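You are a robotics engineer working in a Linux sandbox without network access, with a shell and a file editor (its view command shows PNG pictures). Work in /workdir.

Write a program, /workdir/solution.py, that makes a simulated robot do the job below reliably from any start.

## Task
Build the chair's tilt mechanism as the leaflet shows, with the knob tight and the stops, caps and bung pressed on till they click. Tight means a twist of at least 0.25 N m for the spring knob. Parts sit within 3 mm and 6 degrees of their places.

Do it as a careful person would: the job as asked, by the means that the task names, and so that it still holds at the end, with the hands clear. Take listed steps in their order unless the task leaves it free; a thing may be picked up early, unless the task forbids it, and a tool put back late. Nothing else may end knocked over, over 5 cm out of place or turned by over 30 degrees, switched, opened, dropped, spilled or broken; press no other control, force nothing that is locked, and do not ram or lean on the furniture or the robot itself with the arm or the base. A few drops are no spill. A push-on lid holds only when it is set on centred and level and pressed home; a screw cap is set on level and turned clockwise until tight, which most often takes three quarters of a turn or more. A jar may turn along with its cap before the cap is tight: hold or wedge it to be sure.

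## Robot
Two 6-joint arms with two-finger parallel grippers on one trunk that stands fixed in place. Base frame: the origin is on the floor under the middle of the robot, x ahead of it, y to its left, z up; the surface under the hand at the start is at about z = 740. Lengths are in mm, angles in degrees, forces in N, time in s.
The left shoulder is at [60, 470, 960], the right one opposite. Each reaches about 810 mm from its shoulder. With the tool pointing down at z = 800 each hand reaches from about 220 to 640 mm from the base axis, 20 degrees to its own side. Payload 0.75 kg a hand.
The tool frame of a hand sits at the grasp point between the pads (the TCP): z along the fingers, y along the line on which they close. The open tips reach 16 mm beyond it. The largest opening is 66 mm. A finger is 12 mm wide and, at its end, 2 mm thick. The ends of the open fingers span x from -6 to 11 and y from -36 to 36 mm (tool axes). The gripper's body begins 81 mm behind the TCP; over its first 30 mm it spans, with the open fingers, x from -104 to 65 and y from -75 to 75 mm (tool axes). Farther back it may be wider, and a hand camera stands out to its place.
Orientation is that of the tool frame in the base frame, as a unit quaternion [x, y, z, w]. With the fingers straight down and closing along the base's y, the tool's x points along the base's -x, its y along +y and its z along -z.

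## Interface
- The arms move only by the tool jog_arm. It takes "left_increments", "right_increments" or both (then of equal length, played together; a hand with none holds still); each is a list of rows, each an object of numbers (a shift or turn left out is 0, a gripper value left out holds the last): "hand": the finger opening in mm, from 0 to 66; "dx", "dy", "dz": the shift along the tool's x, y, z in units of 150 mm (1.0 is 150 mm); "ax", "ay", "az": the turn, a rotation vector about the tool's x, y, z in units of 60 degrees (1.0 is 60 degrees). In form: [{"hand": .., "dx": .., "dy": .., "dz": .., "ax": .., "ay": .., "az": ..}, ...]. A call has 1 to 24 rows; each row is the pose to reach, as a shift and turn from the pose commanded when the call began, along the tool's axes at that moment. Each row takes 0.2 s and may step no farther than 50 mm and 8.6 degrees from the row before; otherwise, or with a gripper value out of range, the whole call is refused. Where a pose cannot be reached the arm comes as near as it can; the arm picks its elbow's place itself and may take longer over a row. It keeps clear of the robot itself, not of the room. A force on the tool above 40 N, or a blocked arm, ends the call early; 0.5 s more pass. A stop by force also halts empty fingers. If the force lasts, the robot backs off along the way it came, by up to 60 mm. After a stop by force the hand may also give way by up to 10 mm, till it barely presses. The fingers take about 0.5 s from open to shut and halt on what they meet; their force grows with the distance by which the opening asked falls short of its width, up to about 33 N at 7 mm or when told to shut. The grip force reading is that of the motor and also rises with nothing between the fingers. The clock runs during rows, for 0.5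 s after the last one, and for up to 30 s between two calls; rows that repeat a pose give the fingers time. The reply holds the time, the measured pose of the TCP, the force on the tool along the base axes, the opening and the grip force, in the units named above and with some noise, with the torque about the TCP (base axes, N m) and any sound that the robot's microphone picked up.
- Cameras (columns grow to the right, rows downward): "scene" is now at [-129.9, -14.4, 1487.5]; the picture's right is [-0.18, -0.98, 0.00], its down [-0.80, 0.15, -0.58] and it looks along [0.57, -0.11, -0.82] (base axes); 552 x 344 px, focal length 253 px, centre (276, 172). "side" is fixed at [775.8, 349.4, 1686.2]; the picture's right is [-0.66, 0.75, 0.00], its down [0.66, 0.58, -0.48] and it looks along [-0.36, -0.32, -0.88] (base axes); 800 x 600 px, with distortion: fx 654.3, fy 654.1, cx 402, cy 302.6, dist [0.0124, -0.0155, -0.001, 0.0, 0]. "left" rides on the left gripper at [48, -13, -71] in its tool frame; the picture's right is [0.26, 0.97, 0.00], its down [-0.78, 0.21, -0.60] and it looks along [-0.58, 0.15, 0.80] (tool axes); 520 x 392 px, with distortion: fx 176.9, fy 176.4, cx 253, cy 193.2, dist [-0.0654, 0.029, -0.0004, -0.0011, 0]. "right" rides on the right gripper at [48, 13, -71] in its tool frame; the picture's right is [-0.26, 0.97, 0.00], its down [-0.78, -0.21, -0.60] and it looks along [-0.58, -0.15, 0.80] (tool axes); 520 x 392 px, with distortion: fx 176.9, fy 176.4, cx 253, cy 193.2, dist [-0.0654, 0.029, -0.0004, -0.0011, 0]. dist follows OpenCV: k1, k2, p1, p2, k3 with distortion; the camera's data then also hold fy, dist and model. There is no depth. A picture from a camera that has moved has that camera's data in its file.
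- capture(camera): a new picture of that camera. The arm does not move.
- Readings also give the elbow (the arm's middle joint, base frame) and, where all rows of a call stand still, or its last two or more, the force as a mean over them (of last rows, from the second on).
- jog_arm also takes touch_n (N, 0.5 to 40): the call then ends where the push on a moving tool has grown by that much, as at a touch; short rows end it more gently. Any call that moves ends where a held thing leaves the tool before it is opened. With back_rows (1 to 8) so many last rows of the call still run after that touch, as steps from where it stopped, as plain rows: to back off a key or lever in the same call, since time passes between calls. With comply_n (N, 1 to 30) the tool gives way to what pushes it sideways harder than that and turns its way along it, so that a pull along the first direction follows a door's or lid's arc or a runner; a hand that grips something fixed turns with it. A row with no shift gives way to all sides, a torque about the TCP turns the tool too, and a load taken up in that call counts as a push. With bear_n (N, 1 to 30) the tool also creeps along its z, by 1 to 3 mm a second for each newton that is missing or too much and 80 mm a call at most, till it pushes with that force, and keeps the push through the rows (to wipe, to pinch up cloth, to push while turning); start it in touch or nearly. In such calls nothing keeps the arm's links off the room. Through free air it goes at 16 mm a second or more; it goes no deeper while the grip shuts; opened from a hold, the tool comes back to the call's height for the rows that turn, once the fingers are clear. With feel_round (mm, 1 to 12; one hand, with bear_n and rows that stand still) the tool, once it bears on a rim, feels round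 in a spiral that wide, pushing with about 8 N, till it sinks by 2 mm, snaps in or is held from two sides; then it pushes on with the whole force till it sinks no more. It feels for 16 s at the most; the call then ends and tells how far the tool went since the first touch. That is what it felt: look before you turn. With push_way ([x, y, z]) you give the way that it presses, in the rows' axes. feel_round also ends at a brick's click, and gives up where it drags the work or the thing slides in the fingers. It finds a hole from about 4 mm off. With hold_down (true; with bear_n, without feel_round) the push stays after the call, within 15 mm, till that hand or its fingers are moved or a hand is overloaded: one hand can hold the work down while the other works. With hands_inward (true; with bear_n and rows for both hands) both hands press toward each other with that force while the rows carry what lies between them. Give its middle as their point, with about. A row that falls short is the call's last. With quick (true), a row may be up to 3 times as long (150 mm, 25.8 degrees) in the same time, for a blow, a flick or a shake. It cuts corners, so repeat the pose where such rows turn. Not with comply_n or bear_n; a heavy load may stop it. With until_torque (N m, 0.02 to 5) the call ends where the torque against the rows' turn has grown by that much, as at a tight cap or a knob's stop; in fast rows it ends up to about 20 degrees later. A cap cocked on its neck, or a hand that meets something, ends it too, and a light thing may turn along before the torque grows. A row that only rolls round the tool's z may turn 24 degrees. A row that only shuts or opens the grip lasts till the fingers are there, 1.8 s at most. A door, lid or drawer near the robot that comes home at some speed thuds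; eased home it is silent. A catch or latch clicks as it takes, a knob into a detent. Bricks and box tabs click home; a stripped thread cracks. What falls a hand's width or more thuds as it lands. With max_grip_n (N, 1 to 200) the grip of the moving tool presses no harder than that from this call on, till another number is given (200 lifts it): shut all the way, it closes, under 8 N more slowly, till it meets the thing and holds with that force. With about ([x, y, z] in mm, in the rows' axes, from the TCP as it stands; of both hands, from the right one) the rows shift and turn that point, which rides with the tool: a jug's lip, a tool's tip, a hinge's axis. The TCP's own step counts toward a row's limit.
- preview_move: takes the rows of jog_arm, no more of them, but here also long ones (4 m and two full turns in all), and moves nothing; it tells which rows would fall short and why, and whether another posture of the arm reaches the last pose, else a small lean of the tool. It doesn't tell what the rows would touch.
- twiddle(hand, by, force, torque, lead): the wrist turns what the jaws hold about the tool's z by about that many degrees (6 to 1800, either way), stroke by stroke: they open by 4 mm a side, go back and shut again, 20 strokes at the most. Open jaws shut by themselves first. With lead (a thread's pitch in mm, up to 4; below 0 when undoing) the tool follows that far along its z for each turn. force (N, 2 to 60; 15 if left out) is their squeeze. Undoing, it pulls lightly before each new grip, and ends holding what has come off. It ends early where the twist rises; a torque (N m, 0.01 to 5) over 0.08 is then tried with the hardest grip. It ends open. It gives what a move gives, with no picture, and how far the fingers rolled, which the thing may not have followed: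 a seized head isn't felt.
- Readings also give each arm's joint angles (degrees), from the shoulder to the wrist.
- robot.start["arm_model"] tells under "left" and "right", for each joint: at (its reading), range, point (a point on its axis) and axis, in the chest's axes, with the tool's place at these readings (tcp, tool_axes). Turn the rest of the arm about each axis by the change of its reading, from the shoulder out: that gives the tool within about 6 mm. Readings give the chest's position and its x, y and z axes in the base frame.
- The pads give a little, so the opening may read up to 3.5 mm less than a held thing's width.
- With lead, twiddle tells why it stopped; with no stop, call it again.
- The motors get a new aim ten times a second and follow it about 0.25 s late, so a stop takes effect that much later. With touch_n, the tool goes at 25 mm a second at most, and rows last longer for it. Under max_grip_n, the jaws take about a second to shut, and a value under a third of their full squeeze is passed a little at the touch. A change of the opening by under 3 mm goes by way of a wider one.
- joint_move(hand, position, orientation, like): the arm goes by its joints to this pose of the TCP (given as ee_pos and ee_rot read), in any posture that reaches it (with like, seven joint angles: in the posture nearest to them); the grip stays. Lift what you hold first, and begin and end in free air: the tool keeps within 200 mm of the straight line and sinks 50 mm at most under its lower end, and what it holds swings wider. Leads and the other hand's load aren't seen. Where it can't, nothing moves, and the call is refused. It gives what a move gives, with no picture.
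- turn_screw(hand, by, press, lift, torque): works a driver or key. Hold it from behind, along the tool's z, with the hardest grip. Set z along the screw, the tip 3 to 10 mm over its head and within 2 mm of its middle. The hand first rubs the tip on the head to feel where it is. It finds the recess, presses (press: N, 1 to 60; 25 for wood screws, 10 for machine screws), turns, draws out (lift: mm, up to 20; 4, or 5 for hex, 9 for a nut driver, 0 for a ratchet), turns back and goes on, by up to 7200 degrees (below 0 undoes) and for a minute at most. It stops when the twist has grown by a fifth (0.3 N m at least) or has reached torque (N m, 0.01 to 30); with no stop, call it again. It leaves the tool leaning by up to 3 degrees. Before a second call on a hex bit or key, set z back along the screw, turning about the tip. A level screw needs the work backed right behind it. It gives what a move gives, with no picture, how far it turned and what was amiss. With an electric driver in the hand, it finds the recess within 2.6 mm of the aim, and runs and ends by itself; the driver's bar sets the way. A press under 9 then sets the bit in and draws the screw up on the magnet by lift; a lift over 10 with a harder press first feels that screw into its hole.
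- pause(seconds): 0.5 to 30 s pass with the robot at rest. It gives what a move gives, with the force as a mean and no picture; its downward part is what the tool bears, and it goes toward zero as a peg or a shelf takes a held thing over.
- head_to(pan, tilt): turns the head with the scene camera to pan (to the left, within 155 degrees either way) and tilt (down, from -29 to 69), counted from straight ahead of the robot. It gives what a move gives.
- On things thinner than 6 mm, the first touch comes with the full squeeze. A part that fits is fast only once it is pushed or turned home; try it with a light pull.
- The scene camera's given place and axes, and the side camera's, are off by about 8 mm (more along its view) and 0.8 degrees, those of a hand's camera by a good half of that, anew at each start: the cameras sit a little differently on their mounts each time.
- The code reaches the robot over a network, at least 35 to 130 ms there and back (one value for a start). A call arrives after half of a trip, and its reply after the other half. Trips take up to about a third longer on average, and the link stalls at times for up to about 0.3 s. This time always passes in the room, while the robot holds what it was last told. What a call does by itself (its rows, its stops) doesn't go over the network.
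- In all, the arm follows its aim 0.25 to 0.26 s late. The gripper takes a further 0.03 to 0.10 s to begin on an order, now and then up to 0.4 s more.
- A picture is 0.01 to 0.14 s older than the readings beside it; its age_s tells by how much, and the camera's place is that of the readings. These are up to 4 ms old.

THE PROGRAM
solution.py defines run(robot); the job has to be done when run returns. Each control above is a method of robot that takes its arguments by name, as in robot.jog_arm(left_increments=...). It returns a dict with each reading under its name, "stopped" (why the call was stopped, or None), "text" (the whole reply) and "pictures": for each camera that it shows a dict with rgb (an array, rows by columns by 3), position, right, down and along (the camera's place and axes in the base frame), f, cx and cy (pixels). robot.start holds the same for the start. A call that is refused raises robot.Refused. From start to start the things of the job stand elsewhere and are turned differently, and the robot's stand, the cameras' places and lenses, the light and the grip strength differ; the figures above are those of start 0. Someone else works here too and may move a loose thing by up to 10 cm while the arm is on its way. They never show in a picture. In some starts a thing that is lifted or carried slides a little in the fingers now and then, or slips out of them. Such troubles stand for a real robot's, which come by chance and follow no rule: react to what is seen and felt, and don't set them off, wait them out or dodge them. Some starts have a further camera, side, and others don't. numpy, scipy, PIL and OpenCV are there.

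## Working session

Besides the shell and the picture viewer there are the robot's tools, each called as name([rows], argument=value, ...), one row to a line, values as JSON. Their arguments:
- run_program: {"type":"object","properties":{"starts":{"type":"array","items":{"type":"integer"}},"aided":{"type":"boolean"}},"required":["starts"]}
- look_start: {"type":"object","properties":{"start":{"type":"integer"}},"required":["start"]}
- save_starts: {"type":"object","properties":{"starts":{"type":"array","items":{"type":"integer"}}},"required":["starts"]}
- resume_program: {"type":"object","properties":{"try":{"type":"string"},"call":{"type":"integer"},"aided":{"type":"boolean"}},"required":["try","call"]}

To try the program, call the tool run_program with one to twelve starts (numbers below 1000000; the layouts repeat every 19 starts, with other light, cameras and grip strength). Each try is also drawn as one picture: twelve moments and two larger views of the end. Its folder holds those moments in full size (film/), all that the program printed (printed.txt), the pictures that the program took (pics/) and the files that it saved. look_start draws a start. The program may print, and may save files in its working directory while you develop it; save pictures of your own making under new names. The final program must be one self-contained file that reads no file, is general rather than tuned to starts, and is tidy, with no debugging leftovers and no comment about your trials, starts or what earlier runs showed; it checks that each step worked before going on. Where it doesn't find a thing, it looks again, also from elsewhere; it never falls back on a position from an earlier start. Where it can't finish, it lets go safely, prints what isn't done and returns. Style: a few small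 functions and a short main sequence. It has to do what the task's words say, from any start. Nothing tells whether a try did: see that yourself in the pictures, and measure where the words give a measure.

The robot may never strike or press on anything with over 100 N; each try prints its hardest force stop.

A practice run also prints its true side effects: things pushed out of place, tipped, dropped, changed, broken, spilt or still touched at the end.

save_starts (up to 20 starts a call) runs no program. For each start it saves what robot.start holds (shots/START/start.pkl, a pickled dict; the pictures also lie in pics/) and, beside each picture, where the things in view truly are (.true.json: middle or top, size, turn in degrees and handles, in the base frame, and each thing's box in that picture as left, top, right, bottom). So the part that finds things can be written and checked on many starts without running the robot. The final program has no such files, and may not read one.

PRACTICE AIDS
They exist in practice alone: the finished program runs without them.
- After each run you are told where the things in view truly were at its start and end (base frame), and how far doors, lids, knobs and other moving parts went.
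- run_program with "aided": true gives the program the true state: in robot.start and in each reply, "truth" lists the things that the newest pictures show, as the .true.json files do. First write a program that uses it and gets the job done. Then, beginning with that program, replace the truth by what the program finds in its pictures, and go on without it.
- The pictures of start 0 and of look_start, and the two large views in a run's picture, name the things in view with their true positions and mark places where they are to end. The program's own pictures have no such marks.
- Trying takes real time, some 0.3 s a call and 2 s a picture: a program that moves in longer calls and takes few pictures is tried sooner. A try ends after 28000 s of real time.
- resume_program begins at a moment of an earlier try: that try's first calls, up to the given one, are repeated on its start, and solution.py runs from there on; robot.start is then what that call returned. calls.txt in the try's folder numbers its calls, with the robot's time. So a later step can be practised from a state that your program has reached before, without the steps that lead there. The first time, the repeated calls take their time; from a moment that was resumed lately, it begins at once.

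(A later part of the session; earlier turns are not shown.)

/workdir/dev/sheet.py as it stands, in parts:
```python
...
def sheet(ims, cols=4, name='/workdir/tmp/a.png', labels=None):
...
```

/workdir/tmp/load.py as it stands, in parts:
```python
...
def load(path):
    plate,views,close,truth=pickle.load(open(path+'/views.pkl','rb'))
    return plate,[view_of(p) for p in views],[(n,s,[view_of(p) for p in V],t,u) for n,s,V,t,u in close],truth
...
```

```bash
cd /workdir; ls runs/050_start156 | head -20; head -c 5000 runs/050_start156/out.txt; cat src/survey.py
```

```text
calls.txt
film
film.png
log.stream
notes.pkl
out.txt
pics
printed.txt
solution.py
start.pkl
state_1003.pkl
state_1036.pkl
state_1091.pkl
state_1122.pkl
state_1136.pkl
state_165.pkl
state_179.pkl
state_211.pkl
state_225.pkl
state_291.pkl
===== -1 survey #0
93 95 100 99 94 98 94 97 100 100 96 93 93
   errors [0.6 0.7 0.3 0.7 0.6 0.5] [1.3 2.6 1.4 2.  1.8 1. ]
93 95 100 99 94 99 94 97 100 100 96 93 93
   errors [0.6 0.7 0.3 0.7 0.6 0.5] [1.3 2.6 1.4 1.9 1.8 0.9]
   identify 0.84/0.71
   identify 0.30/0.31
   identify 0.40/0.41
detect rocker 0.84(520 307) 0.30(521 329) 0.40(521 299)
   identify 0.54/0.43
   identify 0.05/0.11
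   identify 0.07/0.12
detect lever 0.54(263 182) 0.05(505 -291) 0.07(523 -290)
   identify 0.84/0.59
   identify 0.72/0.51
   identify 0.62/0.43
detect pin 0.84(268 -316) 0.72(265 -328) 0.62(267 -301)
   identify
   identify
   identify
detect seat 0.84(418 -312) 0.04(408 -291) -0.06(246 -393)
   identify
   identify
   identify
detect washer 0.95(416 -454) 0.19(332 -315) 0.26(338 265)
   identify
   identify
   identify
   identify
detect bush 0.89(343 -303) 0.65(346 245) 0.11(276 192) -0.02(289 -296)
   identify
   identify
   identify
detect pin cap 0.83(350 330) 0.09(522 -281) 0.30(527 -271)
   identify
detect lever cap 0.92(342 -392)
   identify
   identify
   identify
detect knob 1.02(520 -469) 1.02(520 -469) 0.33(501 -452)
   identify
   identify
   identify
detect spring 0.85(537 -208) 0.29(529 -198) 0.23(553 -177)
   identify
   identify
   identify
detect bung 1.00(528 -289) 1.01(529 -289) 0.98(529 -289)
   identify
   identify
   identify
   identify
   identify
detect stop 0.96(467 26) 0.87(437 120) 0.79(481 424) 0.23(266 -378) 0.30(255 -361)
edge 177.5 site [365. -70.] trays [array([392.5, 275. ]), array([ 387.5, -382.5])]
CHECKPOINT 59  cpu 24 mb 221 13:38
===== 0 fit_part #59
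plate at [ 362.4 -170. ] -174
close left (0, -20, 75)
   identify
inspect stop [466.9  26.  748.1] 0.99 (array([465.4,  26.1, 740.3,   0.4,  -0.6,  -0. ]), 0.4274201092988535)
   true [-0.7 -2.   0.3] tilt 0 1
   laying 0 left [365.  126.2 740. ] 6.4
plans stop [('right', 9.2), ('left', 11.6)]
take stop left 15.6 [465.3  26.  746.3] [  -1.6    6.    18.3  134.8 -103.5   17.8]
   look [ 0.6  0.8 -0.1] 0.91
   look [-0.2 -0.4  0. ] 0.9
   second [-0.2 -0.3  0.5  0.1 -0.3 -0. ] [154 154]
   true [-0.2 -1.4  0.8] tilt 0 1
   grasp [ 0.9  0.1 -0.5  0.  -0.1 -0.1] 17.1
drag right [38.2, -10.0, 13.0, -90.0, 0.0] [ -7.4 101.1   0. ] 2.6
   plate [-0.2  1.2  0.5  0.7  0.3 -0.1] 273 279
   plate [-0.1 -0.3 -0.   0.6  0.3 -0.1] 196 200
plate at [357.9 -70.8] -173
spin right 199 90
   plate [-0.1 -0.6 -0.4 -0.1  0.4 -0. ] 334 335
   plate [-1.6  5.8 -0.7 -0.9 -0.1 -1.7] 337 340
plate at [384.2 -71.1] 4
drag right [38.2, -10.0, 13.0, -90.0, 0.0] [-19.2   0.5   0. ] 2.6
   plate [-0.2  1.6  0.4 -0.1  0.1  0. ] 284 290
   plate [ 0.1  0.1  0.3 -0.1  0.1 -0.2] 263 271
plate at [371.1 -76.5] 5
close left (0, -20, 75)
   identify
inspect stop [365.3 125.3 748. ] 0.99 (array([365.1, 125.3, 741.1,   1.1,  -0.6,  -0. ]), 0.4290075609749527)
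   true [ 0.1 -1.8  1.1] tilt 0 1
plans stop [('right', 11.8), ('left', 6.0)]
take stop left 6.0 [365.1 125.2 747.1] [   2.1    3.7   19.2   87.8 -152.1    3.8]
   look [0.5 0.2 0.1] 0.93
   look [-0.3 -0.3  0. ] 0.93
   second [-0.2 -0.1  0.  -0.2 -0.2 -0.1] [150 156]
   true [ 0.4 -1.8  1.1] tilt 0 1
   grasp [-0.9 -0.2  0.1  0.1 -0.1  0.1] 16.7
   plate [-1.6 -1.6  0.4 -0.2  0.8  0.1] 256 264
   held [ 0.1  0.1 -0.3 -0.   0.1 -0. ] [52 52] [0.9]
   inhand [-0.1  0.1  0.9] 1 1
  land [ 0.8 -0.4  0.6]
     L [ 0.5 -0.7 14.6] [] #154
   plate [ 1.1  0.1  0.5 -0.1  0.5  0.1] 72 82
   held [ 0.2  0.1 -0.3 -0.   0.1 -0. ] [52 52] [0.9]
   inhand [0.4 0.3 0.7] 1 1
  land [ 0.9 -0.1 -1.2]
  land [ 1.5 -0.4 -0.4]
  land [ 0.1  0.5 -0.7]
     L [0.3 0.4 9.8] [] #158
     u0 [0.4 0.4 7.4] [] #159
     u0 [ 0.2 -0.   4.7] [] #160
     u0 [0.  0.1 4.3] [] #161
     u2 [-0.4  0.   2.6] [] #162
     u2 [-0.1 -0.8  0.8] ['heard: snap'] #163
   plate [ 0.1  0.   0.5  0.   0.5 -0.1] 62 75
   held [ 0.2  0.2 -0.5 -0.   0.1 -0. ] [52 54] [0.9]
   inhand [0.4 0.3 1.1] 1 0
     seen [-0.4 -0.2  1.1] ['heard: pop'] #165
CHECKPOINT 165  cpu 34 mb 222 13:42
===== 0 secure #165
   plate [-0.1  0.1  0.7 -0.2  0.5 -0.1] 109 115
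   seated [-0.   0.7 -0.3  0.  -0.   0. ] [76 80] [1.]
  land [-1.5 -0.7  0.8]
  land [-0.4 -2.   0.3]
  land [ 0.5  1.8 -2.1]
  land [-1.7  0.6 -1.9]
     L [-1.3  1.3  3. ] [] #174
     u2 [-1.1  0.6 -0.4] ['heard: snap'] #175
   plate [-0.  -0.2  0.5 -0.2  0.7 -0. ] 154 162
   seated [-0.2  0.6 -0.5  0.1 -0.1  0. ] [78 78] [1.]
   sounds ['snap', 'pop', 'snap']
CHECKPOINT 179  cpu 34 mb 222 13:43
   TRUE stop [ 0.  -0.5 -0. ] yaw 158.0 tilt 0 plate [370.0, -74.0] -94.0
===== 1 fit_part #179
plate at [369.4 -75.8] 5
close left (0, -20, 75)
   identify
inspect stop [437.5 120.5 747.4] 0.99 (array([436.3, 117.3, 740.3,   0.6,  -0.8,  -0. ]), 0.4432246209617873)
   true [ 0.3 -2.8  0.3] tilt 0 1
plans stop [('right', 15.2), ('left', 7.0)]
take stop left 7.0 [436.3 117.2 746.3] [  -4.4   -4.4   18.3 -159.8  -66.2  -21. ]
   look [-0.7  0.6  0.1] 0.9
   look [ 0.5 -0.1  0.3] 0.9
   second [ 0.4 -0.   1.2 -0.   0.2  0. ] [15from dbg import *

CELL = 2.5
FLOOR = np.stack(np.meshgrid(np.arange(150, 820, CELL), np.arange(-720, 720, CELL), indexing="ij"), -1)


def paints_in(view, bodies):
    """The paint that every fourth pixel shows of these bodies."""
    h, w = view.rgb.shape[:2]
    pixels = grid(np.arange(1.5, h, 4), np.arange(1.5, w, 4))[:, ::-1]
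    return cast(bodies, view.rays(pixels))[1].reshape(-1, (w + 2) // 4)


def enlarge(view, mask):
    """A coarse mask at the size of the picture, shrunk from its edges."""
    return cv2.resize(cv2.erode(mask.astype(np.float32), np.ones((3, 3))), view.rgb.shape[1::-1])


def how_well_seen(view, points):
    """The pixels of a grid of points in the room, and weights that tell how well the picture shows them."""
    if "clear" not in view.maps:
        view.maps["clear"] = enlarge(view, paints_in(view, view.veils) == "") > 0.5
    P = apply(inv(view.place), points).astype(np.float32)
    uv = view.pixels(P)
    weight = sample(view.maps["clear"].astype(np.float32), uv) * view.inside(uv, 8) * (P[..., 2] > 0)
    return uv, weight * (250 / np.linalg.norm(P, axis=2)) ** 3


def overhead(view, image, z):
    """The image as it lies on the level z, and how well each cell of that level is seen."""
    coarse = FLOOR[::4, ::4] + 1.5 * CELL
    uv, weight = how_well_seen(view, np.dstack([coarse, np.full(coarse.shape[:2], z)]))
    uv, weight = (cv2.resize(a, FLOOR.shape[1::-1]) for a in (uv, cv2.erode(weight, np.ones((2, 2)))))
    return sample(image, uv), weight


def find_plate(robot):
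    """The plate's pose as the head sees it, but for half a turn."""
    robot.head_to(pan=0, tilt=52)
    view = View(robot.capture(camera="scene")["pictures"]["scene"])
    dark, seen = overhead(view, look_of(view, "dark"), TABLE)
    dark = np.where(seen > 0, np.tanh(2 * (dark - np.percentile(dark[seen > 0], 40)) - 1), 0).astype(np.float32)
    cells, best = grid(*[np.arange(-64, 65) * CELL] * 2), (-np.inf,)
    for yaw in range(0, 180, 4):
        out = (np.abs(cells @ turn(Z, yaw)[:2, :2]) - (75, 110)).max(1).reshape(129, 129)
        inner, rim = (out < -2), (out > 2) & (out < 16)
        score = cv2.filter2D(dark, -1, (inner / inner.sum() - rim / rim.sum()).astype(np.float32))
        best = max(best, (score.max(), *FLOOR.reshape(-1, 2)[score.argmax()], yaw))
    return flat(*best[1:], TABLE)


def plate_in(view, guess, doubt):
    """The plate's pose in the camera from a guess in the room that may be so many mm off, and the share that fits."""
    T, plate = inv(view.place) @ guess, MODELS["plate"]
    if doubt:
        steps = np.arange(-doubt, doubt + 0.1, 4.0)
        moves = T @ np.array([flat(*g) for g in grid(steps, steps, np.arange(-12, 13, 3))])
        T = moves[np.argmax(scan(view, (plate, T), view.veils, moves, 5, 9))]
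    spread, reaches = ((10, 10, 10, 3, 3, 3), (16, 10, 6, 4, 3, 2)) if doubt else ((4, 4, 4, 1.5, 1.5, 1.5), (10, 6, 4, 3, 2))
    x, _, ((good, count),) = fit([(view, plate, lambda x: T @ to_pose(x), lambda x: view.veils)], spread, reaches)
    return T @ to_pose(x), good / max(count, 60)


def stud_side(found):
    """No turn or half a turn: whichever puts the stud where these pictures, each with the plate's pose, show it."""
    def score(view, T):
        return scan(view, (steel, T), view.veils + [(rest, T)], T[None], 1.5, 2)[0]

    steel, rest = ([s for s in MODELS["plate"] if (s.paint == "steel") == want] for want in (True, False))
    return max((flat(0, 0, 0), flat(0, 0, 180)), key=lambda half: sum(score(view, T @ half) for view, T in found))


def fit_errors(arms, sights, plate):
    """Finds the errors of both arms' readings from their sights of the plate; returns its pose."""
    def misses(x):
        at = flat(*x[18:], TABLE)
        out = [to_vector(inv(seen) @ inv(arm.true(q, x[9 * arms.index(arm):][:9]) @ arm.mount) @ at) * (1, 1, 1, 3, 3, 3)
               for arm, q, seen in sights]
        return np.r_[np.ravel(out), x[:18] / np.tile((1, 1, 1, 4, 4, 4, 8, 8, 8), 2)]

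    found = least_squares(misses, np.r_[arms[0].error, arms[1].error, plate[:2, 3], heading_of(plate[:, 0])], loss="soft_l1")
    for k, arm in enumerate(arms):
        arm.error = found.x[9 * k:][:9]
    say('   errors', np.abs(found.fun[:-18].reshape(-1, 6)).mean(0), np.abs(found.fun[:-18].reshape(-1, 6)).max(0))
    return flat(*found.x[18:], TABLE)


def tour(arm, spot):
    """Pictures of the spot from all round."""
    views, back = [], arm.outward(spot) + 180
    for turned, pitch, distance in ((50, -25, 230), (0, -40, 220), (-40, -25, 230), (-70, 0, 230),
                                    (-110, 35, 210), (-130, 20, 210), (-130, 45, 220)):
        for more, nearer in ((0, 0), (10, 0), (20, 0), (20, 40), (20, 80), (20, 120)):
            at = spot + nearer * turn(Z, back) @ X
            T = arm.viewpoint(at, back - turned * arm.side, pitch + (more if abs(turned) > 90 else -more), distance)
            T[2, 3] = max(T[2, 3], 875)
            if arm.posture(T) is not None:
                arm.travel(T, 10 if len(views) == 2 else 66, 875)
                views.append(arm.look())
                break
    return views


def sweep(arm):
    """Pictures of the table on the arm's side."""
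    views = []
    for x, y, heading, pitch in ((500, 240, -120, 30), (550, 260, -90, 10), (540, 340, -30, 30), (460, 390, -30, 30),
                                 (420, 340, -90, 30), (370, 390, -90, -5)):
        arm.travel(pose((x, y * arm.side, 940), tool_axes(heading * arm.side, pitch)), 66)
        views.append(arm.look())
    arm.park()
    return views


def calibrate(robot, arms):
    """Looks round, and finds the plate and the errors of the arms. Returns the plate's pose and the pictures."""
    for arm in arms:
        arm.park(66)
    plate = find_plate(robot)
    tours, found = [(tour(arm, plate[:3, 3] + 20 * Z), sweep(arm)) for arm in arms], []
    for arm, (near, far) in zip(arms, tours):
        arm.white = colour_cast(near + far)
        arm.fit_mount([arm.situate(view) for view in near + far[:2]])
        found += [(arm, view, plate_in(arm.situate(view), plate, 56)[0]) for view in near]
    half = stud_side([(view, T) for _, view, T in found])
    fits, plate = [(arm, view, *plate_in(view, view.place @ T @ half, 0)) for arm, view, T in found], plate @ half
    for least in (0.75, 0.7):
        sights = [(arm, view.q, T) for arm, view, T, share in fits if share > least]
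        say(' '.join('%d' % (100 * f[-1]) for f in fits))
        if min(sum(sight[0] is arm for sight in sights) for arm in arms) < 3:
            raise Trouble("the plate was not found")
        plate = fit_errors(arms, sights, plate)
        fits = [(arm, view, *plate_in(arm.situate(view), plate, 0)) for arm, view, _ in found]
    if np.median([f[-1] for f in fits]) < 0.6:
        raise Trouble("the plate did not lie still")
    return plate, [arm.situate(view) for arm, (near, far) in zip(arms, tours) for view in near + far]
```

```bash
cd /workdir; python - <<'E'
import sys;sys.path.append('dev')
import cv2,numpy as np,json
from PIL import Image
from sheet import sheet
d='runs/049_start156/pics/'
names=['109_right','123_right','128_right','143_right','151_scene','154_right']
ims=[]
for n in names:
    im=np.array(Image.open(d+n+'.png').convert('RGB'))
    im=(255*(im/255)**.7).astype(np.uint8)
    ims.append(cv2.resize(im,(560,420)))
    j=json.load(open(d+n+'.json'));print(n,{k:j[k] for k in j if k in('position','along','right')})
sheet(ims,3,labels=names)
E
ls runs/049_start156/film; cat src/arm.py
```

```text
109_right {'position': [408.7, -223.6, 913.0], 'right': [-0.381, -0.9244, -0.0219], 'along': [-0.5386, 0.2411, -0.8073]}
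123_right {'position': [395.8, -119.0, 914.2], 'right': [-0.3765, -0.9262, -0.021], 'along': [-0.5524, 0.2426, -0.7975]}
128_right {'position': [353.9, -27.5, 937.2], 'right': [0.9757, 0.2183, 0.0214], 'along': [0.1412, -0.5507, -0.8226]}
143_right {'position': [378.8, -121.5, 888.2], 'right': [-0.9477, -0.3141, 0.0565], 'along': [-0.2253, 0.5329, -0.8156]}
151_scene {'position': [-125.4, 0.1, 1491.3], 'right': [0.0012, -1.0, 0.0], 'along': [0.6162, 0.0008, -0.7876]}
154_right {'position': [382.9, -206.8, 971.3], 'right': [-0.9891, 0.1012, 0.1069], 'along': [0.0383, 0.878, -0.4771]}
00_0s.png
01_15s.png
02_27s.png
03_47s.png
04_71s.png
05_91s.png
06_139s.png
07_166s.png
08_196s.png
09_233s.png
10_257s.png
11_287s.png
from parts import *
def say(*a): #dbg
    with open("out.txt", "a") as f: print(*a, file=f) #dbg
import re
from scipy.optimize import least_squares

JOINTS = [0, 1, 3, 4, 5, 6]
PLAY = np.array([0.26, 0.68, 0.42, 0.1, 0.1, 0.2])
SAFE = 910.0
SAG = np.array([0, 0.55, 0, 0, 0, 0])
STIFFNESS = np.array([78, 190, 212, 44, 66, 25.0])


class Trouble(Exception):
    """Something did not go as planned."""


def gap_between(A, B):
    """Shift and turn from A to B along the base axes."""
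    return np.r_[B[:3, 3] - A[:3, 3], Rotation.from_matrix(B[:3, :3] @ A[:3, :3].T).as_rotvec(degrees=True)]


def between(A, B, share):
    d = gap_between(A, B) * share
    return pose(A[:3, 3] + d[:3], to_pose(d)[:3, :3] @ A[:3, :3])


class Chain:
    """An arm's kinematics. Joint angles are in degrees, and the last one counts about the tool's z."""

    def __init__(self, start, hand):
        model, chest = start["arm_model"][hand], np.array(start["chest position"])
        self.signs = np.r_[np.ones(5), np.sign(np.dot(model["axis"][-1], model["tool_axes"][2]))]
        self.at, self.range = np.array(model["at"])[JOINTS] * self.signs, np.array(model["range"])[JOINTS]
        self.points, self.axes = np.array(model["point"])[JOINTS] + chest, unit(model["axis"])[JOINTS] * self.signs[:, None]
        self.tool = pose(model["tcp"] + chest, Rotation.from_matrix(np.transpose(model["tool_axes"])).as_matrix())

    def place(self, q):
        """The tool's pose, and how it changes with each joint."""
        turns = Rotation.from_rotvec(self.axes * (q - self.at)[:, None], degrees=True).as_matrix()
        R, p, axes, points = np.eye(3), np.zeros(3), np.zeros((6, 3)), np.zeros((6, 3))
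        for k, (step, axis, point) in enumerate(zip(turns, self.axes, self.points)):
            axes[k], points[k] = R @ axis, R @ point + p
            R, p = R @ step, p + R @ (point - step @ point)
        T = pose(p, R) @ self.tool
        return T, np.vstack([np.radians(np.cross(axes, T[:3, 3] - points)).T, axes.T])

    def solve(self, T, q, margin=1.0):
        """The joint angles near q that give the pose T and keep a margin from their stops, or None."""
        q = np.array(q, float)
        for _ in range(30):
            now, J = self.place(q)
            miss = gap_between(now, T)
            if np.abs(miss).max() < 0.005:
                inside = np.all((q > self.range[:, 0] + margin) & (q < self.range[:, 1] - margin))
                return q if inside else None
            step = np.linalg.solve(J.T @ J + 1e-4 * np.eye(6), J.T @ miss)
            q += step * min(1, 25 / np.abs(step).max())
        return None

    def posture(self, T):
        """Joint angles for the pose T with the elbow up and the wrist bent down, or None."""
        upper, fore, hand = (np.linalg.norm(b - a) for a, b in ((self.points[1], self.points[2]),
                             (self.points[2], self.points[4]), (self.points[4], self.tool[:3, 3])))
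        wrist = T[:3, 3] - hand * T[:3, 2] - self.points[1]
        far = np.linalg.norm(wrist)
        if not 150 < far < upper + fore - 5:
            return None
        slope = np.degrees(np.arccos(wrist[2] / far))
        lift = np.degrees(np.arccos((upper ** 2 + far ** 2 - fore ** 2) / (2 * upper * far)))
        drop = np.degrees(np.arccos((fore ** 2 + far ** 2 - upper ** 2) / (2 * fore * far)))
        shoulder = slope - lift - np.degrees(np.arccos(unit(self.points[2] - self.points[1])[2])) + self.at[1]
        q = np.array([np.degrees(np.arctan2(wrist[1], wrist[0])) * self.axes[0, 2], shoulder, slope + drop - shoulder, 0, 0, 0])
        straight, J = self.place(q)
        F = frame(J[3:, 3], np.cross(J[3:, 4], J[3:, 3]))
        q[3:] = Rotation.from_matrix(F.T @ T[:3, :3] @ straight[:3, :3].T @ F).as_euler("ZYZ", degrees=True)
        q[5] *= np.sign(J[3:, 3] @ J[3:, 5])
        return self.solve(T, q, 3.5) if q[4] > 12 and abs(q[3]) < 135 else None


def tool_axes(heading, pitch):
    """Fingers that close level, the camera's side toward the heading, and the tips swung that way by pitch."""
    return turn(Z, heading) @ turn(Y, -pitch) @ np.diag([1.0, -1, -1])


class Arm:
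    """One arm with its hand camera. Poses are true ones, as far as the readings' errors are known."""

    def __init__(self, robot, hand, sounds):
        self.robot, self.hand, self.side, self.sounds = robot, hand, 1 if hand == "left" else -1, sounds
        self.chain = Chain(robot.start, hand)
        self.read(robot.start)
        self.mount = inv(self.chain.place(self.q)[0]) @ View(robot.start["pictures"][hand]).place
        self.aim, self.error, self.white, self.busy, self.wall = self.q + SAG, np.zeros(9), np.ones(3), None, 640

    def read(self, reply):
        self.reply, self.gap = reply, reply[self.hand + "_finger_gap"]
        q = np.array(reply[self.hand + "_joint angles"])[JOINTS] * self.chain.signs
        told = pose(reply[self.hand + "_ee_pos"], Rotation.from_quat(reply[self.hand + "_ee_rot"]).as_matrix())
        now, J = self.chain.place(q)
        self.q = q + np.linalg.solve(J.T @ J + 0.3 * np.eye(6), J.T @ gap_between(now, told))

    def true(self, q=None, error=None):
        q, error = self.q if q is None else q, self.error if error is None else error
        return pose(error[6:]) @ self.chain.place(q + error[:6])[0]

    def solve(self, T, near):
        q = self.chain.solve(pose(-self.error[6:]) @ T, near + self.error[:6])
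        return None if q is None else q - self.error[:6]

    def reach(self, T):
        q = self.solve(T, self.q)
        if q is None:
            raise Trouble("a pose is out of reach")
        return q

    def leeway(self, T):
        """How far the hand and the wrist stay from a wall beside the table, and from the robot's own front."""
        x, y, z = apply(T, HAND_BOUNDS).T
        return min(self.wall - (y * self.side).max(), np.maximum(x - 180, z - 865).min(), max(T[0, 3] - 215, T[2, 3] - 865))

    def posture(self, T):
        q = self.chain.posture(pose(-self.error[6:]) @ T) if self.leeway(T) > 0 else None
        return None if q is None else q - self.error[:6]

    def listen(self, reply):
        """Notes the sounds of parts that click on or come off."""
        self.sounds += re.findall(r"\b(snap|pop)\b", reply["text"])
        return reply

    def jog(self, aims, grip=None, **options):
        """Commands these joint angles, one row each; tells whether they ran through without a stop on torque."""
        back = inv(self.chain.place(self.aim)[0])
        rows = [to_vector(back @ self.chain.place(q)[0]) / (150, 150, 150, 60, 60, 60) for q in aims]
        rows = [dict(zip(("dx", "dy", "dz", "ax", "ay", "az"), map(float, row))) for row in rows]
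        if grip is not None:
            rows[0]["hand"] = float(grip)
        self.read(self.listen(self.robot.jog_arm(**{self.hand + "_increments": rows}, **options)))
        short = "out of reach" in self.reply["text"] and np.abs(self.q + SAG - aims[-1]).max() > 2
        stopped = self.reply["stopped"] or (short and "out of reach")
        self.aim = self.q + SAG if stopped else np.array(aims[-1])
        if stopped and not (options and "torque" in stopped):
            raise Trouble("the %s arm was stopped: %s" % (self.hand, stopped))
        return not stopped

    def follow(self, path, grip=None, trust=0.7):
        """Runs along joint angles, leading each joint by its friction, and learns from where it ends."""
        aims, last, lead = [], self.q, self.aim - self.q - SAG
        for q in path:
            moves = np.clip((np.abs(q - last) - 0.02) / 0.06, 0, 1)
            lead = moves * np.sign(q - last) * PLAY + (1 - moves) * np.clip(lead, -PLAY, PLAY)
            aims.append(q + SAG + lead)
            last = q
        aims = self.subdivide([self.aim] + aims)
        for k in range(0, len(aims), 20):
            rows = aims[k:k + 20]
            self.jog(rows + rows[-1:] * (k + 20 >= len(aims)), grip)
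        self.aim = self.aim + trust * (self.q - path[-1])

    def subdivide(self, aims):
        out = []
        for a, b in zip(aims, aims[1:]):
            d = gap_between(self.chain.place(a)[0], self.chain.place(b)[0])
            n = int(max(np.linalg.norm(d[:3]) / 44, np.linalg.norm(d[3:]) / 7.6, np.abs(b - a).max() / 12)) + 1
            out += [a + (b - a) * (k + 1) / n for k in range(n)]
        return out

    def line(self, T, step):
        """Joint angles along the straight way to T, as far as the arm can go, and whether that is all the way."""
        path, A = [self.q], self.true()
        d = gap_between(A, T)
        n = int(max(np.linalg.norm(d[:3]) / step, np.linalg.norm(d[3:]) / 6)) + 1
        for k in range(n):
            q = self.solve(between(A, T, (k + 1) / n), path[-1])
            if q is None or np.abs(q - path[-1]).max() > 45:
                break
            path.append(q)
        return path, len(path) > n

    def move(self, T, grip=None, within=None, step=30.0, trust=0.7):
        """Goes straight to T, and corrects until it is within so many mm; tells whether the way was free."""
        miss = np.zeros(6)
        for slack in (0, 7, 5, 5, 5):
            path, whole = self.line(T, step)
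            if not whole:
                raise Trouble("a pose is out of reach")
            self.follow(path[1:], grip, trust)
            miss, before = gap_between(self.true(), T) * (1, 1, 1, 0.5, 0.5, 0.5), miss
            if within is None or np.linalg.norm(miss) < within:
                break
            if np.linalg.norm(before) > slack and miss @ before > 0.8 * before @ before:
                say('   BLOCKED', gap_between(self.true(), T), '#%d' % self.robot.n)
                self.relax()
                return False
        return True

    def retreat(self, shift):
        """Goes off by this shift, and upward where the arm cannot."""
        T = pose(shift) @ self.true()
        path = self.line(T, 10)[0]
        self.follow(path + self.climb(path[-1], T[2, 3])[1:])

    def land(self, T, way, at=(0, 0, 0), first=()):
        """Comes up to T along the way, each joint from one side, till this point of the tool lands well."""
        q = self.reach(T)
        back = self.reach(pose(-4 * way) @ T) - q
        back = np.sign(back) * np.maximum(np.abs(back), 0.3)
        for _ in range(4):
            self.follow([*first, q + back, q + back, q + back / 2, q])
            miss, first = apply(self.true(), at) - apply(T, at), ()
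            say('  land', miss)
            if np.linalg.norm(miss - way * (miss @ way) / 2) < 1:
                break

    def roll(self, by, step, **options):
        """Turns the last joint alone."""
        shares = np.linspace(0, by, int(abs(by) / step) + 2)[1:]
        return self.jog([self.aim + (0, 0, 0, 0, 0, share) for share in shares], **options)

    def travel(self, T, grip=None, height=SAFE):
        """Goes up, over by its joints, and down to T."""
        end = self.posture(T)
        if end is None:
            raise Trouble("a pose is out of reach")
        rise, sink = self.climb(self.q, height), self.climb(end, height)
        over = np.linspace(rise[-1], sink[-1], int(np.abs(rise[-1] - sink[-1]).max() / 6) + 2)[1:]
        for q in over[:-1]:
            while self.true(q)[2, 3] < height - 15:
                q[1] -= 1
        self.follow(rise[1:] + list(over) + sink[-2::-1], grip)

    def climb(self, q, height):
        """Joint angles from q up to a height: straight as far as the arm reaches, then by the shoulder."""
        path = [q]
        while self.true(path[-1])[2, 3] < height - 1:
            T = self.true(path[-1])
            q = self.solve(pose(Z * min(30, height - T[2, 3])) @ T, path[-1])
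            smooth = q is not None and np.abs(q - path[-1]).max() < 20
            path.append(q if smooth else path[-1] - (0, 2.5, 0, 0, 0, 0))
        return path

    def push(self, force, q, at=(0, 0, 10), way=None, steps=3):
        """Leans the soft joints beyond the angles q so far that a point of the tool pushes with this force.

        Each joint is also led by its friction, for a move along the way.
        """
        T, J = self.chain.place(q)
        levers = np.degrees(J[:3]) + np.cross(J[3:].T, T[:3, :3] @ at).T
        lean = np.degrees(levers.T @ force / 1000 / STIFFNESS)
        rates = np.linalg.solve(J.T @ J + 1e-3 * np.eye(6), J[:3].T @ unit(force if way is None else way))
        aim = q + SAG + lean + PLAY * np.clip(rates / 0.015, -1, 1)
        self.jog(self.subdivide(list(np.linspace(self.aim, aim, steps + 1))) + [aim])

    def relax(self):
        self.push(np.zeros(3), self.q, steps=2)

    def grip(self, opening):
        self.jog([self.aim], opening)

    def look(self):
        """A picture, with the joint angles and the opening that go with it."""
        view = View(self.listen(self.robot.capture(camera=self.hand))["pictures"][self.hand])
        view.q, view.gap = self.q, self.gap
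        return self.situate(view)

    def situate(self, view):
        look_of.cache_clear()
        view.place, view.white, view.maps = self.true(view.q) @ self.mount, self.white, {}
        view.veils = [(FINGERS[s], inv(self.mount) @ pose(Y * s * view.gap / 2)) for s in (-1, 1)] + [RAIL]
        return view

    def outward(self, spot):
        return heading_of(spot - self.chain.points[1])

    def distance(self, spots):
        """How far the spots are from the shoulder, seen from above."""
        return np.linalg.norm(spots[..., :2] - self.chain.points[1, :2], axis=-1)

    def viewpoint(self, spot, heading, pitch, distance):
        """The tool pose from which the camera has the spot ahead of the fingers."""
        R = tool_axes(heading, pitch)
        return pose(spot - R @ (self.mount[:3, 3] + Z * distance), R)

    def park(self, grip=None):
        T = pose((360, 400 * self.side, 960), tool_axes(-120 * self.side, 0))
        if grip is not None or np.linalg.norm(gap_between(T, self.true())) > 30:
            self.travel(T, grip)

    def fit_mount(self, views):
        """Finds how the camera sits on the hand from the outlines of the fingers."""
        fingers = {s: finger_model(s, "finger") for s in (-1, 1)}
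        shifts, score = grid(*[np.arange(-13.5, 14, 1.5)] * 3), 0
        for view in views[:3]:
            for s in (-1, 1):
                T = inv(self.mount) @ pose(Y * s * view.gap / 2)
                moves = np.tile(T, (len(shifts), 1, 1))
                moves[:, :3, 3] -= shifts @ T[:3, :3].T
                score = score + scan(view, (fingers[s], T), [], moves, 2.5)
        first, nominal = shifts[np.argmax(score)], self.mount

        def mount(x):
            return pose(x[:3]) @ nominal @ to_pose(np.r_[0, 0, 0, x[3:]])

        def finger(view, s):
            return lambda x: inv(mount(x)) @ pose(Y * s * view.gap / 2)

        scenes = [(v, fingers[s], finger(v, s), lambda x, v=v, s=s: [(FINGERS[-s], finger(v, -s)(x))])
                  for v in views for s in (-1, 1)]
        x = fit(scenes, (8, 8, 8, 0.3, 0.3, 0.3), (5, 3, 2, 2), np.r_[first, 0, 0, 0], 1.5)[0]
        self.mount = mount(x)
```

View /workdir/tmp/a.png

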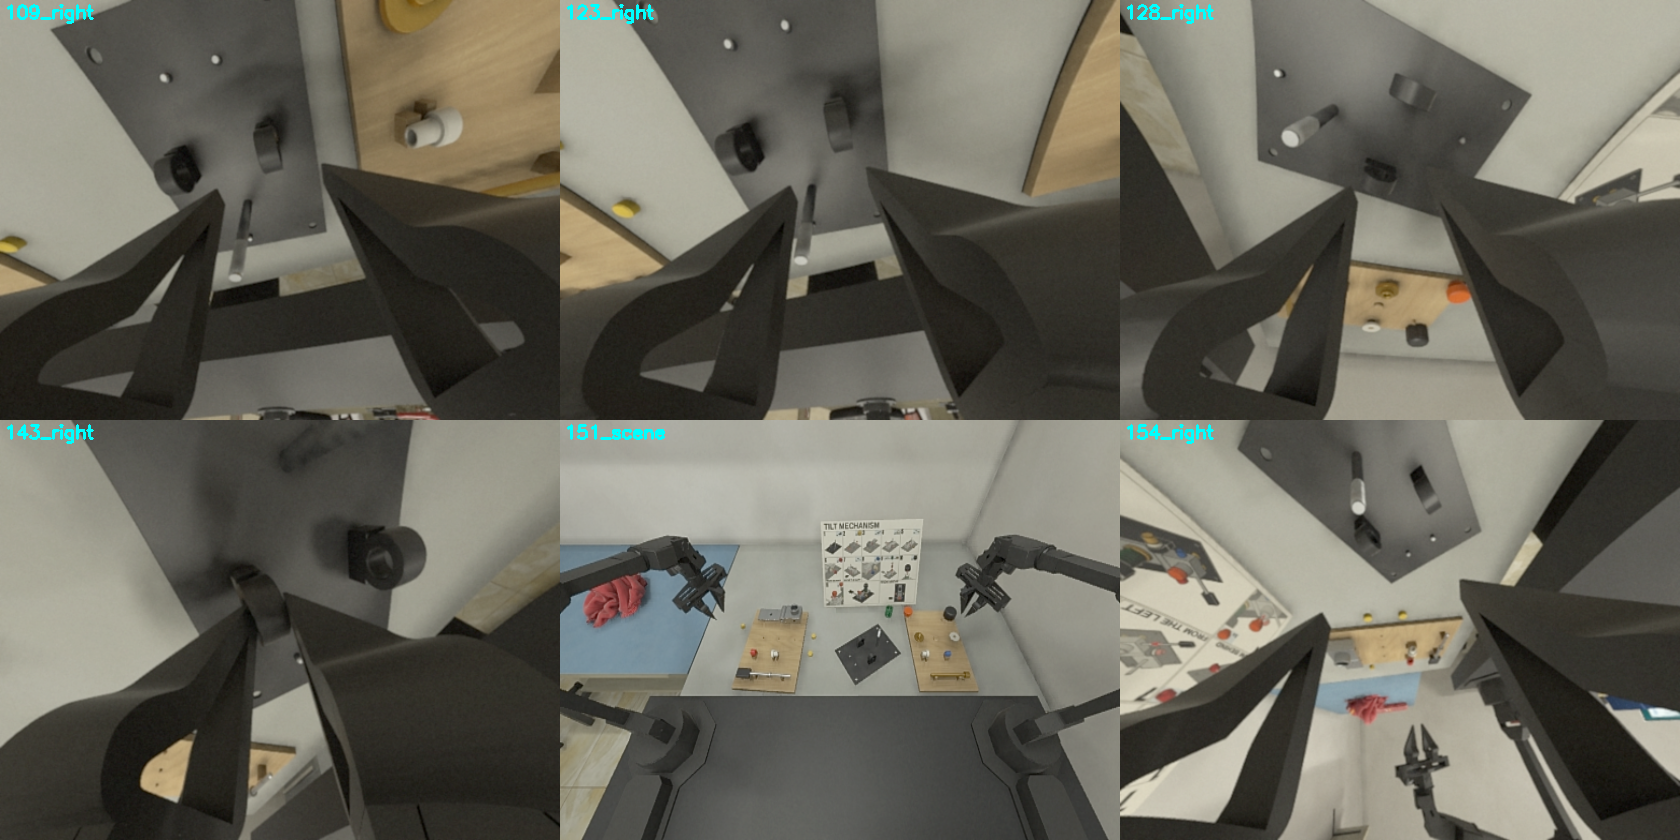

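```bash
cd /workdir; cat src/parts.py; grep -h -A2 "^spin" runs/04[2-8]*/out.txt runs/050*/out.txt | grep -v "^--" | awk '/^spin/{s=$0;n=0;next}{n++; if(n==2)print s, $0}' | head -80
```

```text
from edge import *

TABLE, TRAY, CRADLE = 740.0, 752.0, 776.0
PEGS = [(-19, -72, 0), (19, -72, 0), (12, 90, 0)]
PIVOT, STUD = np.array([0, -10, 30.0]), np.array([0, 46, 0.0])
THREAD, PITCH = 7.0, 1.25


def plate_model():
    solids = [box((-75, 75), (-110, 110), (0, 4), "dark"), Rod(4.8, 4, 58, "veil", STUD),
              Rod(5, 58, 91, "steel", STUD), Rod((5, 4), 91, 92, "steel", STUD)]
    solids += [Rod(4, 0, 4, None, (x, y, 0)) for x in (-60, 60) for y in (-95, 95)]
    solids += [Rod(2.5, 11.5, 11.8, "steel", peg) for peg in PEGS]
    for x in (-1, 1):
        solids += [box((31.3 * x, 45.1 * x), (-26, 6), (4, 19), "dark"),
                   Rod(16, 31.3 * x, 45.1 * x, "dark", PIVOT, X), Rod(8.3, 31.3 * x, 45.1 * x, None, PIVOT, X)]
    return solids


def rocker_model():
    barrel, socket = (0, -56, 14), (0, -107, 0)
    return [box((-30, 30), (-132, -68.4), (0, 28), "steel"), box((-26, 26), (-68.4, 54), (0, 7), "steel"),
            Rod(13.8, -30, 30, "steel", barrel, X), Rod(18, 28, 50, "steel", socket), Rod(14, 28, 50, None, socket),
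            Rod(5.8, 0, 7, None), box((-30, 30), (-112, -104), (10, 18), None), Rod(5.2, -30, 30, None, barrel, X)]


def cap_model(radius, height, bore, paint):
    return [Rod((radius - 0.7, radius), 0, 0.7, paint), Rod(radius, 0.7, height - 0.9, paint),
            Rod((radius, radius - 0.9), height - 0.9, height, paint), Rod(bore, 0, height - 4, None)]


def finger_model(side, paint):
    wedge = [(x, y, 16) for x in (8.5, -1.6) for y in (0, 0.3)] + grid((19.9, -17.4), (3.9, 21.4), (-36,)).tolist()
    root = [(x, y, z) for y in (4, 24.5) for x, z in ((20, -36), (-17.4, -36), (27, -56), (21, -80), (-22, -80), (-22, -52))]
    return [Block(np.multiply(wedge, (1, side, 1)), paint), Block(np.multiply(root, (1, side, 1)), "veil"),
            Rod(13.5, 4.5 * side, 24.5 * side, "veil", (14.8, 0, -51.2), Y)]


MODELS = {
    "plate": plate_model(),
    "rocker": rocker_model(),
    "stop": cap_model(8.6, 12, 2.6, "yellow"),
    "bush": [Rod((7.1, 7.85), 0, 1, "white"), Rod(7.85, 1, 14, "white"), Rod(11.85, 14, 22, "white"), Rod(5.2, 0, 22, None)],
    "pin": [Rod((3.4, 4.9), 0, 3, "brass"), Rod(4.9, 3, 122, "brass"), Rod(9.55, 122, 137, "brass")],
    "pin cap": cap_model(10.1, 18, 5.2, "red"),
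    "lever": [Rod((2.6, 3.6), 0, 2, "steel"), Rod(3.6, 2, 152, "steel"), Rod(6.5, 73, 77, "steel"),
              box((-6, 6), (-15.3, 15.3), (151, 198), "dark")],
    "lever cap": cap_model(8.1, 18, 3.8, "blue"),
    "seat": [Rod(18.4, 0, 6.5, "brass"), Rod(10.2, 6.5, 12, "brass"), Rod(5.5, 0, 12, None)],
    "spring": [Rod((13.9, 15.1), 0, 1.7, "green"), Rod(15.1, 1.7, 42.3, "green"), Rod((15.1, 13.9), 42.3, 44, "green"),
               Rod(11.5, 0, 44, None)],
    "washer": [Rod(18.2, 0, 5, "white"), Rod(5.8, 0, 5, None)],
    "knob": [Rod(24.5, 0, 27, "dark"), Rod((22.5, 20), 27, 33, "dark")],
    "bung": [Rod((11.3, 12), 0, 2, "orange"), Rod(12, 2, 12, "orange"), Rod(18, 12, 23.5, "orange"), Rod((18, 16.7), 23.5, 25, "orange")],
}
FINGERS = {side: finger_model(side, "veil") for side in (-1, 1)}
RAIL = ([box((-40, 40), (8, 30), (5, 10), "veil")], np.eye(4))


def corners(name):
    return np.vstack([apply(s.place, s.corners) for s in MODELS[name] if s.paint])


def middle(name):
    return (corners(name).min(0) + corners(name).max(0)) / 2


def long(name):
    return np.ptp(corners(name), axis=0).max() > 100


def skin(name):
    """Points all over the part."""
    return np.vstack([apply(s.place, s.edges(1000 * X, 8)[:, :3]) for s in MODELS[name] if s.paint])


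def shell(low, high, step):
    """Points on the walls between two level rectangles, each given as (x from, x to, y from, y to, z)."""
    points = []
    for x0, x1, y0, y1, z in np.linspace(low, high, int(abs(high[4] - low[4]) / step) + 2):
        xs, ys = (np.linspace(a, b, int(abs(b - a) / step) + 2) for a, b in ((x0, x1), (y0, y1)))
        points += [grid(xs, (y0, y1), (z,)), grid((x0, x1), ys, (z,))]
    return np.unique(np.vstack(points), axis=0)


FINGER_SHELL = np.vstack([shell((-1.6, 8.5, 0, 2, 16), (-17.4, 20, 3.9, 21.4, -36), 4),
                          shell((-22, 28, 4, 24.5, -42), (-22, 28, 4, 24.5, -80), 7)])
BODY_SHELL = np.vstack([shell((-35, 35, -75, 75, -81), (-35, 35, -75, 75, -150), 14),
                        shell((-104, -35, -25, 25, -103), (-104, -35, -25, 25, -150), 14),
                        shell((30, 66, -35, 35, -66), (30, 66, -35, 35, -110), 12),
                        grid(np.arange(-35, 36, 7), np.linspace(-75, 75, 22), [-81]),
                        grid(np.arange(-28, 29, 7), np.arange(-21, 22, 7), [-70]),
                        grid(np.linspace(-104, -35, 11), np.linspace(-25, 25, 8), [-103]),
                        grid(np.linspace(30, 66, 6), np.arange(-35, 36, 7), [-66])])
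HAND_BOUNDS = np.vstack([grid((-35, 35), (-75, 75), (-81, -150)), grid((-104, 66), (-30, 30), (-100, -150)),
                         grid((-45, 45), (-45, 45), (-170, -230))])


def hand_model(opening):
    fingers = [Block(s.corners + side * opening / 2 * Y, "veil") for side in (-1, 1) for s in FINGERS[side][:2]]
    return fingers + [box((-35, 35), (-75, 75), (-210, -81), "veil"), box((-104, -35), (-25, 25), (-150, -103), "veil"),
                      box((30, 66), (-35, 35), (-110, -66), "veil")]


def hand_shell(openings):
    finger = np.vstack([FINGER_SHELL + Y * opening / 2 for opening in np.ravel(openings)])
    return np.vstack([finger, finger * (1, -1, 1), BODY_SHELL])


class Kind:
    """How a part is handled. It goes in along its -z, with the end at its origin first.

    spot: where the pads take it; width: its width there; beyond: how far the tips pass that spot;
    entry: how far from its place it meets the rim that it must pass; force: the hardest push that it may need;
    leans: the angles between tool and part for fitting it, the best one first; tilts: how it can rest;
    support: what the other hand does meanwhile; spins: the turns about its z that leave it the same, if it is
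    not round; stage: how far from its place a rod is taken anew, and where; bore: whether it has a blind hole;
    aim: where the search for the way in begins.
    """

    def __init__(self, spot, width, beyond, entry, force, leans, tilts,
                 support=None, spins=None, stage=None, bore=False, clicks=False, aim=(0, 0)):
        self.spot, self.width, self.beyond, self.entry, self.force = np.array(spot, float), width, beyond, entry, force
        self.leans, self.tilts, self.support, self.spins, self.stage, self.bore = leans, tilts, support, spins, stage, bore
        self.clicks, self.aim = clicks, aim


DOWN, LEVEL = (15, 0, 5, 10, 20, 25, 30, 35), (-55, -45, -50, -60, -65)
KINDS = {
    "stop": Kind((0, 0, 8), 17, 4.5, 8, 6, DOWN, (0, 90), bore=True, clicks=True),
    "rocker": Kind((0, -107, 41), 36, 9, 76, 8, DOWN, (0,), spins=(0,), aim=(-0.5, -1.7)),
    "bush": Kind((0, 0, 21), 23.7, 4, 13.5, 8, LEVEL, (0, 82, 180), "brace"),
    "pin": Kind((0, 0, 80), 10, 5, 122, 8, (-50, *LEVEL), (88,), "back", stage=(54, 132)),
    "pin cap": Kind((0, 0, 13), 20, 3, 15, 8, LEVEL, (0, 90), "back", bore=True, clicks=True),
    "lever": Kind((0, 0, 55), 7, 5, 74.5, 8, (-50, *LEVEL), (89,), "brace", spins=(0, 180), stage=(32, 90)),
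    "lever cap": Kind((0, 0, 13), 16, 2, 14.5, 8, LEVEL, (0, 90), "back", bore=True, clicks=True),
    "seat": Kind((0, 0, 4.5), 37, 3, 69, 6, DOWN, (0, 180)),
    "spring": Kind((0, 0, 30), 30.5, 10, 8.5, 6, DOWN, (0, 90)),
    "washer": Kind((0, 0, 3), 36.4, 3.5, 18.5, 6, DOWN, (0,)),
    "knob": Kind((0, 0, 23), 47, 9, 14, 4, (0,), (0, 90), bore=True),
    "bung": Kind((0, 0, 20), 36, 4.5, 13, 6, DOWN, (0, 65, 180), clicks=True),
}


def sideways(x, y, side):
    return pose((x, y, PIVOT[2]), frame(side * X, Z))


STEPS = [("stop", pose(np.add(peg, 4 * Z))) for peg in PEGS] + [
    ("rocker", pose(STUD + 16 * Z)),
    ("bush", sideways(31.1, PIVOT[1], 1)),
    ("bush", sideways(-31.1, PIVOT[1], -1)),
    ("pin", sideways(-69, PIVOT[1], 1)),
    ("pin cap", sideways(-53.1, PIVOT[1], -1)),
    ("lever", sideways(44.5, -62, -1)),
    ("lever cap", sideways(30, -62, 1)),
    ("seat", pose(STUD + 23 * Z)),
    ("spring", pose(STUD + 29.5 * Z)),
    ("washer", pose(STUD + 73.5 * Z)),
    ("knob", pose(STUD + 78.5 * Z)),
    ("bung", pose(PIVOT + (0, -51, 23))),
]
spin right 131 90 84.27811427055487    plate [ 6.6  4.5  0.2 -1.1 -0.2  0.5] 327 332
spin right -20 270 13.658674764699859    plate [-1.5  1.1  0.5 -0.3  0.5 -0.3] 268 273
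spin right -39 270 29.5951946777648    plate [-6.2 -3.1 -0.  -0.2  0.2  0.1] 297 301
spin right 111 90 90.72802491773233    plate [ 5.5 -1.1 -0.4 -0.7  0.1 -0.8] 323 323
spin right 153 90 83.80014259032212    plate [ 5.4  5.7 -0.1 -0.7  0.1 -0.1] 311 328
spin left 63 270 116.90482879805705    plate [12.7 -5.8  0.7 -0.5 -0.4 -0.6] 315 316
spin right -40 270 31.050987822820737    plate [ 1.9  6.5  0.2 -0.3  0.4  6.2] 278 281
spin right -20 270 11.66645774725644    plate [-2.1  0.5  0.3 -0.4  0.2 -0.4] 285 289
spin right -186 270 165.09457927323646    plate [-24.2 -12.8   0.    0.5   0.3   0.3] 96 338
spin right -186 270 167.01719182780337    plate [-5.7 -3.6  0.8 -0.3  0.4  2.6] 289 294
spin right 98 90 86.21446558046253    plate [ 1.4  4.3 -0.1 -0.7  0.1 -0.5] 316 321
spin right 184 90 95.82523072870751    plate [ 1.6  3.4 -0.7 -0.2 -0.3 -0.9] 325 331
spin right -101 270 88.19848200340618    plate [-8.7 -3.8  0.8 -0.4  0.3  0.7] 308 308
spin right 104 90 86.7963186585364    plate [ 1.9 -1.1 -1.3 -1.  -0.   0.7] 296 297
spin right -191 90 195.06412765119435    plate [-16.4  -8.6   0.4  -0.3  -0.2   7. ] 251 262
spin right -51 270 34.058306633287486 TROUBLE the right arm was stopped: stopped in row 1 (right hand): the force on the tool passed its limit at 40 N (the readings are from after the stop); the commanded pose is now the measured one #98
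spin right -51 270 33.91581613095438    plate [-2.  14.7  0.9 -0.2  0.5  0.5] 277 286
spin right -22 270 15.12434018220029    plate [ 1.2  4.1  0.9 -0.2  0.4  3.5] 275 280
spin right 111 90 90.61075470638193    plate [ 4.4  2.4  0.3 -0.9  0.3 -0.7] 311 311
spin right 153 90 83.46386321225256    plate [ 3.8 -1.7  0.3 -0.7  0.1 -0.2] 312 343
spin right -22 270 15.002456387823939    plate [ 3.4  8.   0.2 -0.3  0.4  4.9] 249 253
spin right -184 90 190.52531421985424    plate [ 30.6 -40.5   0.2  -0.   -0.  -12.4] 12 348
spin right -183 90 190.49707674061938    plate [-0.3  7.  -1.3  0.7  0.2 -0.6] 61 334
spin right 100 90 86.49813976980434    plate [ 4.5  2.1  0.  -1.2 -0.2  0.7] 333 334
spin right 183 90 94.53905097032842    plate [ 9.1 -9.8 -0.1 -0.6 -0.4 -5.7] 332 334
spin right 20 90 87.41020321648216    plate [-1.3 -1.1 -0.1 -0.7 -0.4  2.1] 336 337
spin right 175 90 93.9980925341498    plate [ 3.3  7.   0.1 -1.1  0.4 -0.6] 300 309
spin right 29 90 91.194490593505    plate [ 2.4  0.3  0.2 -0.9 -0.1  1.5] 325 328
spin right -102 270 90.1059131099996    plate [ 1.   5.8 -0.4 -0.1  0.3  5.9] 276 287
spin right -20 270 11.61705031892518    plate [ 1.6  4.3 -0.3 -0.1  0.3  3.5] 274 283
spin right 103 90 88.02597249199036    plate [ 3.7  2.2 -1.2 -0.7  0.2 -0.1] 311 312
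spin right -189 90 193.694423258053 TROUBLE the right arm was stopped: stopped in row 13 (right hand): the force on the tool passed its limit at 40 N (the readings are from after the stop); the commanded pose is now the measured one #116
spin right -189 90 193.68889172030876    plate [ -7.7 -23.3   0.6   0.1  -0.1   7. ] 26 324
spin right -189 90 193.68889172030876    plate [ 25.3 -24.5   0.2   0.1   0.1 -17.4] 30 366
spin right -189 90 193.68889172030876    plate [-22.9 -26.7  -0.1  -0.   -0.   -2.3] 26 323
spin right 22 90    plate [22.7 23.3  0.  -0.  -0.  -0.6] 83 279
spin right 21 90    plate [ 0.2  0.9 -0.8 -0.9 -0.2  0.6] 324 329
spin right 99 90    plate [ 4.6  2.8 -0.2 -0.4  0.   0.6] 347 348
spin right 184 90    plate [ 4.4  0.9 -0.  -0.7 -0.4  1. ] 331 333
spin right 176 90    plate [ 3.3  4.5  1.  -0.9  0.6  0.3] 284 285
spin right -102 270    plate [ 2.   5.5 -0.2 -0.1  0.4  8.9] 296 302
spin right -23 270    plate [ 5.1  5.3 -0.3 -0.   0.4  5. ] 298 303
spin right -19 270    plate [ 2.   2.8 -0.5 -0.   0.1  3. ] 216 217
spin right 104 90    plate [ 5.3  1.4 -1.  -0.6 -0.2  0.9] 319 321
spin right 193 90    plate [-0.8  0.7  0.3 -0.8  0.3  0.5] 281 284
spin right 110 90    plate [ 2.2  3.2 -0.1 -1.   0.   0. ] 310 312
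spin right 156 90    plate [ 1.6  2.7  0.5 -0.6  0.4  0.6] 272 292
spin left 65 270    plate [-0.3  2.7  0.7 -0.6 -0.4 -2.3] 268 268
spin right -20 270    plate [ 2.9  5.3  0.4 -0.2  0.4  4.7] 265 267
spin right 199 90 TROUBLE the right arm was stopped: stopped in row 13 (right hand): the held thing left the tool; the commanded pose is now the measured one #123
spin right 199 90    plate [-7.9 -6.3  0.1 -0.4  0.3 -7.7] 25 329
spin right 70 90    plate [ 3.7 -0.4 -0.8 -0.8  0.3  2.1] 326 327
spin right 130 90    plate [ 4.   0.1  0.7 -1.   0.1  1.1] 289 319
spin right -40 270 TROUBLE the right arm was stopped: stopped in row 10 (right hand): the held thing left the tool; the commanded pose is now the measured one #115
spin right -40 270    plate [ 0.3  3.1  0.3 -0.   0.4  2.9] 284 290
spin right -28 270    plate [ 3.1  3.7  0.1 -0.   0.3  2.9] 294 296
spin right 200 90    plate [ 1.   3.6 -1.  -0.9 -0.1 -0.5] 289 292
spin right 101 90    plate [ 4.7  2.   0.2 -0.9 -0.1  0.8] 336 339
spin right 98 90    plate [ 0.4  7.  -0.  -0.7  0.1 -0.3] 319 321
spin right 28 90    plate [ 1.3  1.6 -0.5 -0.3  0.  -0.7] 362 365
spin right -102 270    plate [ 2.   5.8  0.1 -0.5  0.5  4.7] 266 268
spin right -19 270    plate [ 1.6  2.2  0.2 -0.6  0.3  1.1] 248 258
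spin right 201 90    plate [ 5.7  4.8  0.4 -1.1  0.1 -0.7] 319 323
spin right 111 90    plate [ 12.9 -10.3   0.4  -0.7   0.1  -7. ] 346 348
spin right 21 90    plate [-1.8  1.   0.3 -0.7  0.   1.1] 357 364
spin left 64 270    plate [-5.3  7.7  0.7 -0.6 -0.5 -6.6] 274 275
spin right -20 270    plate [ 2.5  5.2  0.1 -0.2  0.2  3.7] 291 297
spin left -41 90    plate [-3.   0.9  0.8 -0.7  0.1 -1.6] 351 357
spin right 19 90    plate [-1.   0.8 -0.5 -0.6 -0.2  0.6] 344 346
spin right 98 90    plate [10.4  2.5 -0.3 -0.8 -0.1 -1.9] 335 338
spin right 182 90    plate [ 1.5  5.1 -0.2 -0.7 -0.4 -0.7] 330 331
spin right 175 90    plate [ 0.5  3.3  0.7 -1.  -0.1  1. ] 338 340
spin right -103 270    plate [ 0.1  3.5 -0.1 -0.5  0.5  7.8] 252 258
spin right -22 270    plate [ 3.3  5.1 -0.2 -0.6  0.5  5.3] 248 263
spin right -19 270    plate [ 4.   5.   0.1 -0.5  0.5  3.7] 242 250
spin right -101 270    plate [-7.5 -2.3  0.9 -0.1  0.2  0.1] 294 300
spin right 104 90    plate [ 8.8 -8.5 -0.8 -0.6  0.  -3.2] 344 344
spin right 111 90    plate [ 6.   3.   0.4 -0.8  0.1  1.1] 333 336
spin right 154 90    plate [ 6.5  1.5  0.3 -0.8  0.1  0.9] 309 341
spin right 199 90    plate [-1.6  5.8 -0.7 -0.9 -0.1 -1.7] 337 340
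```

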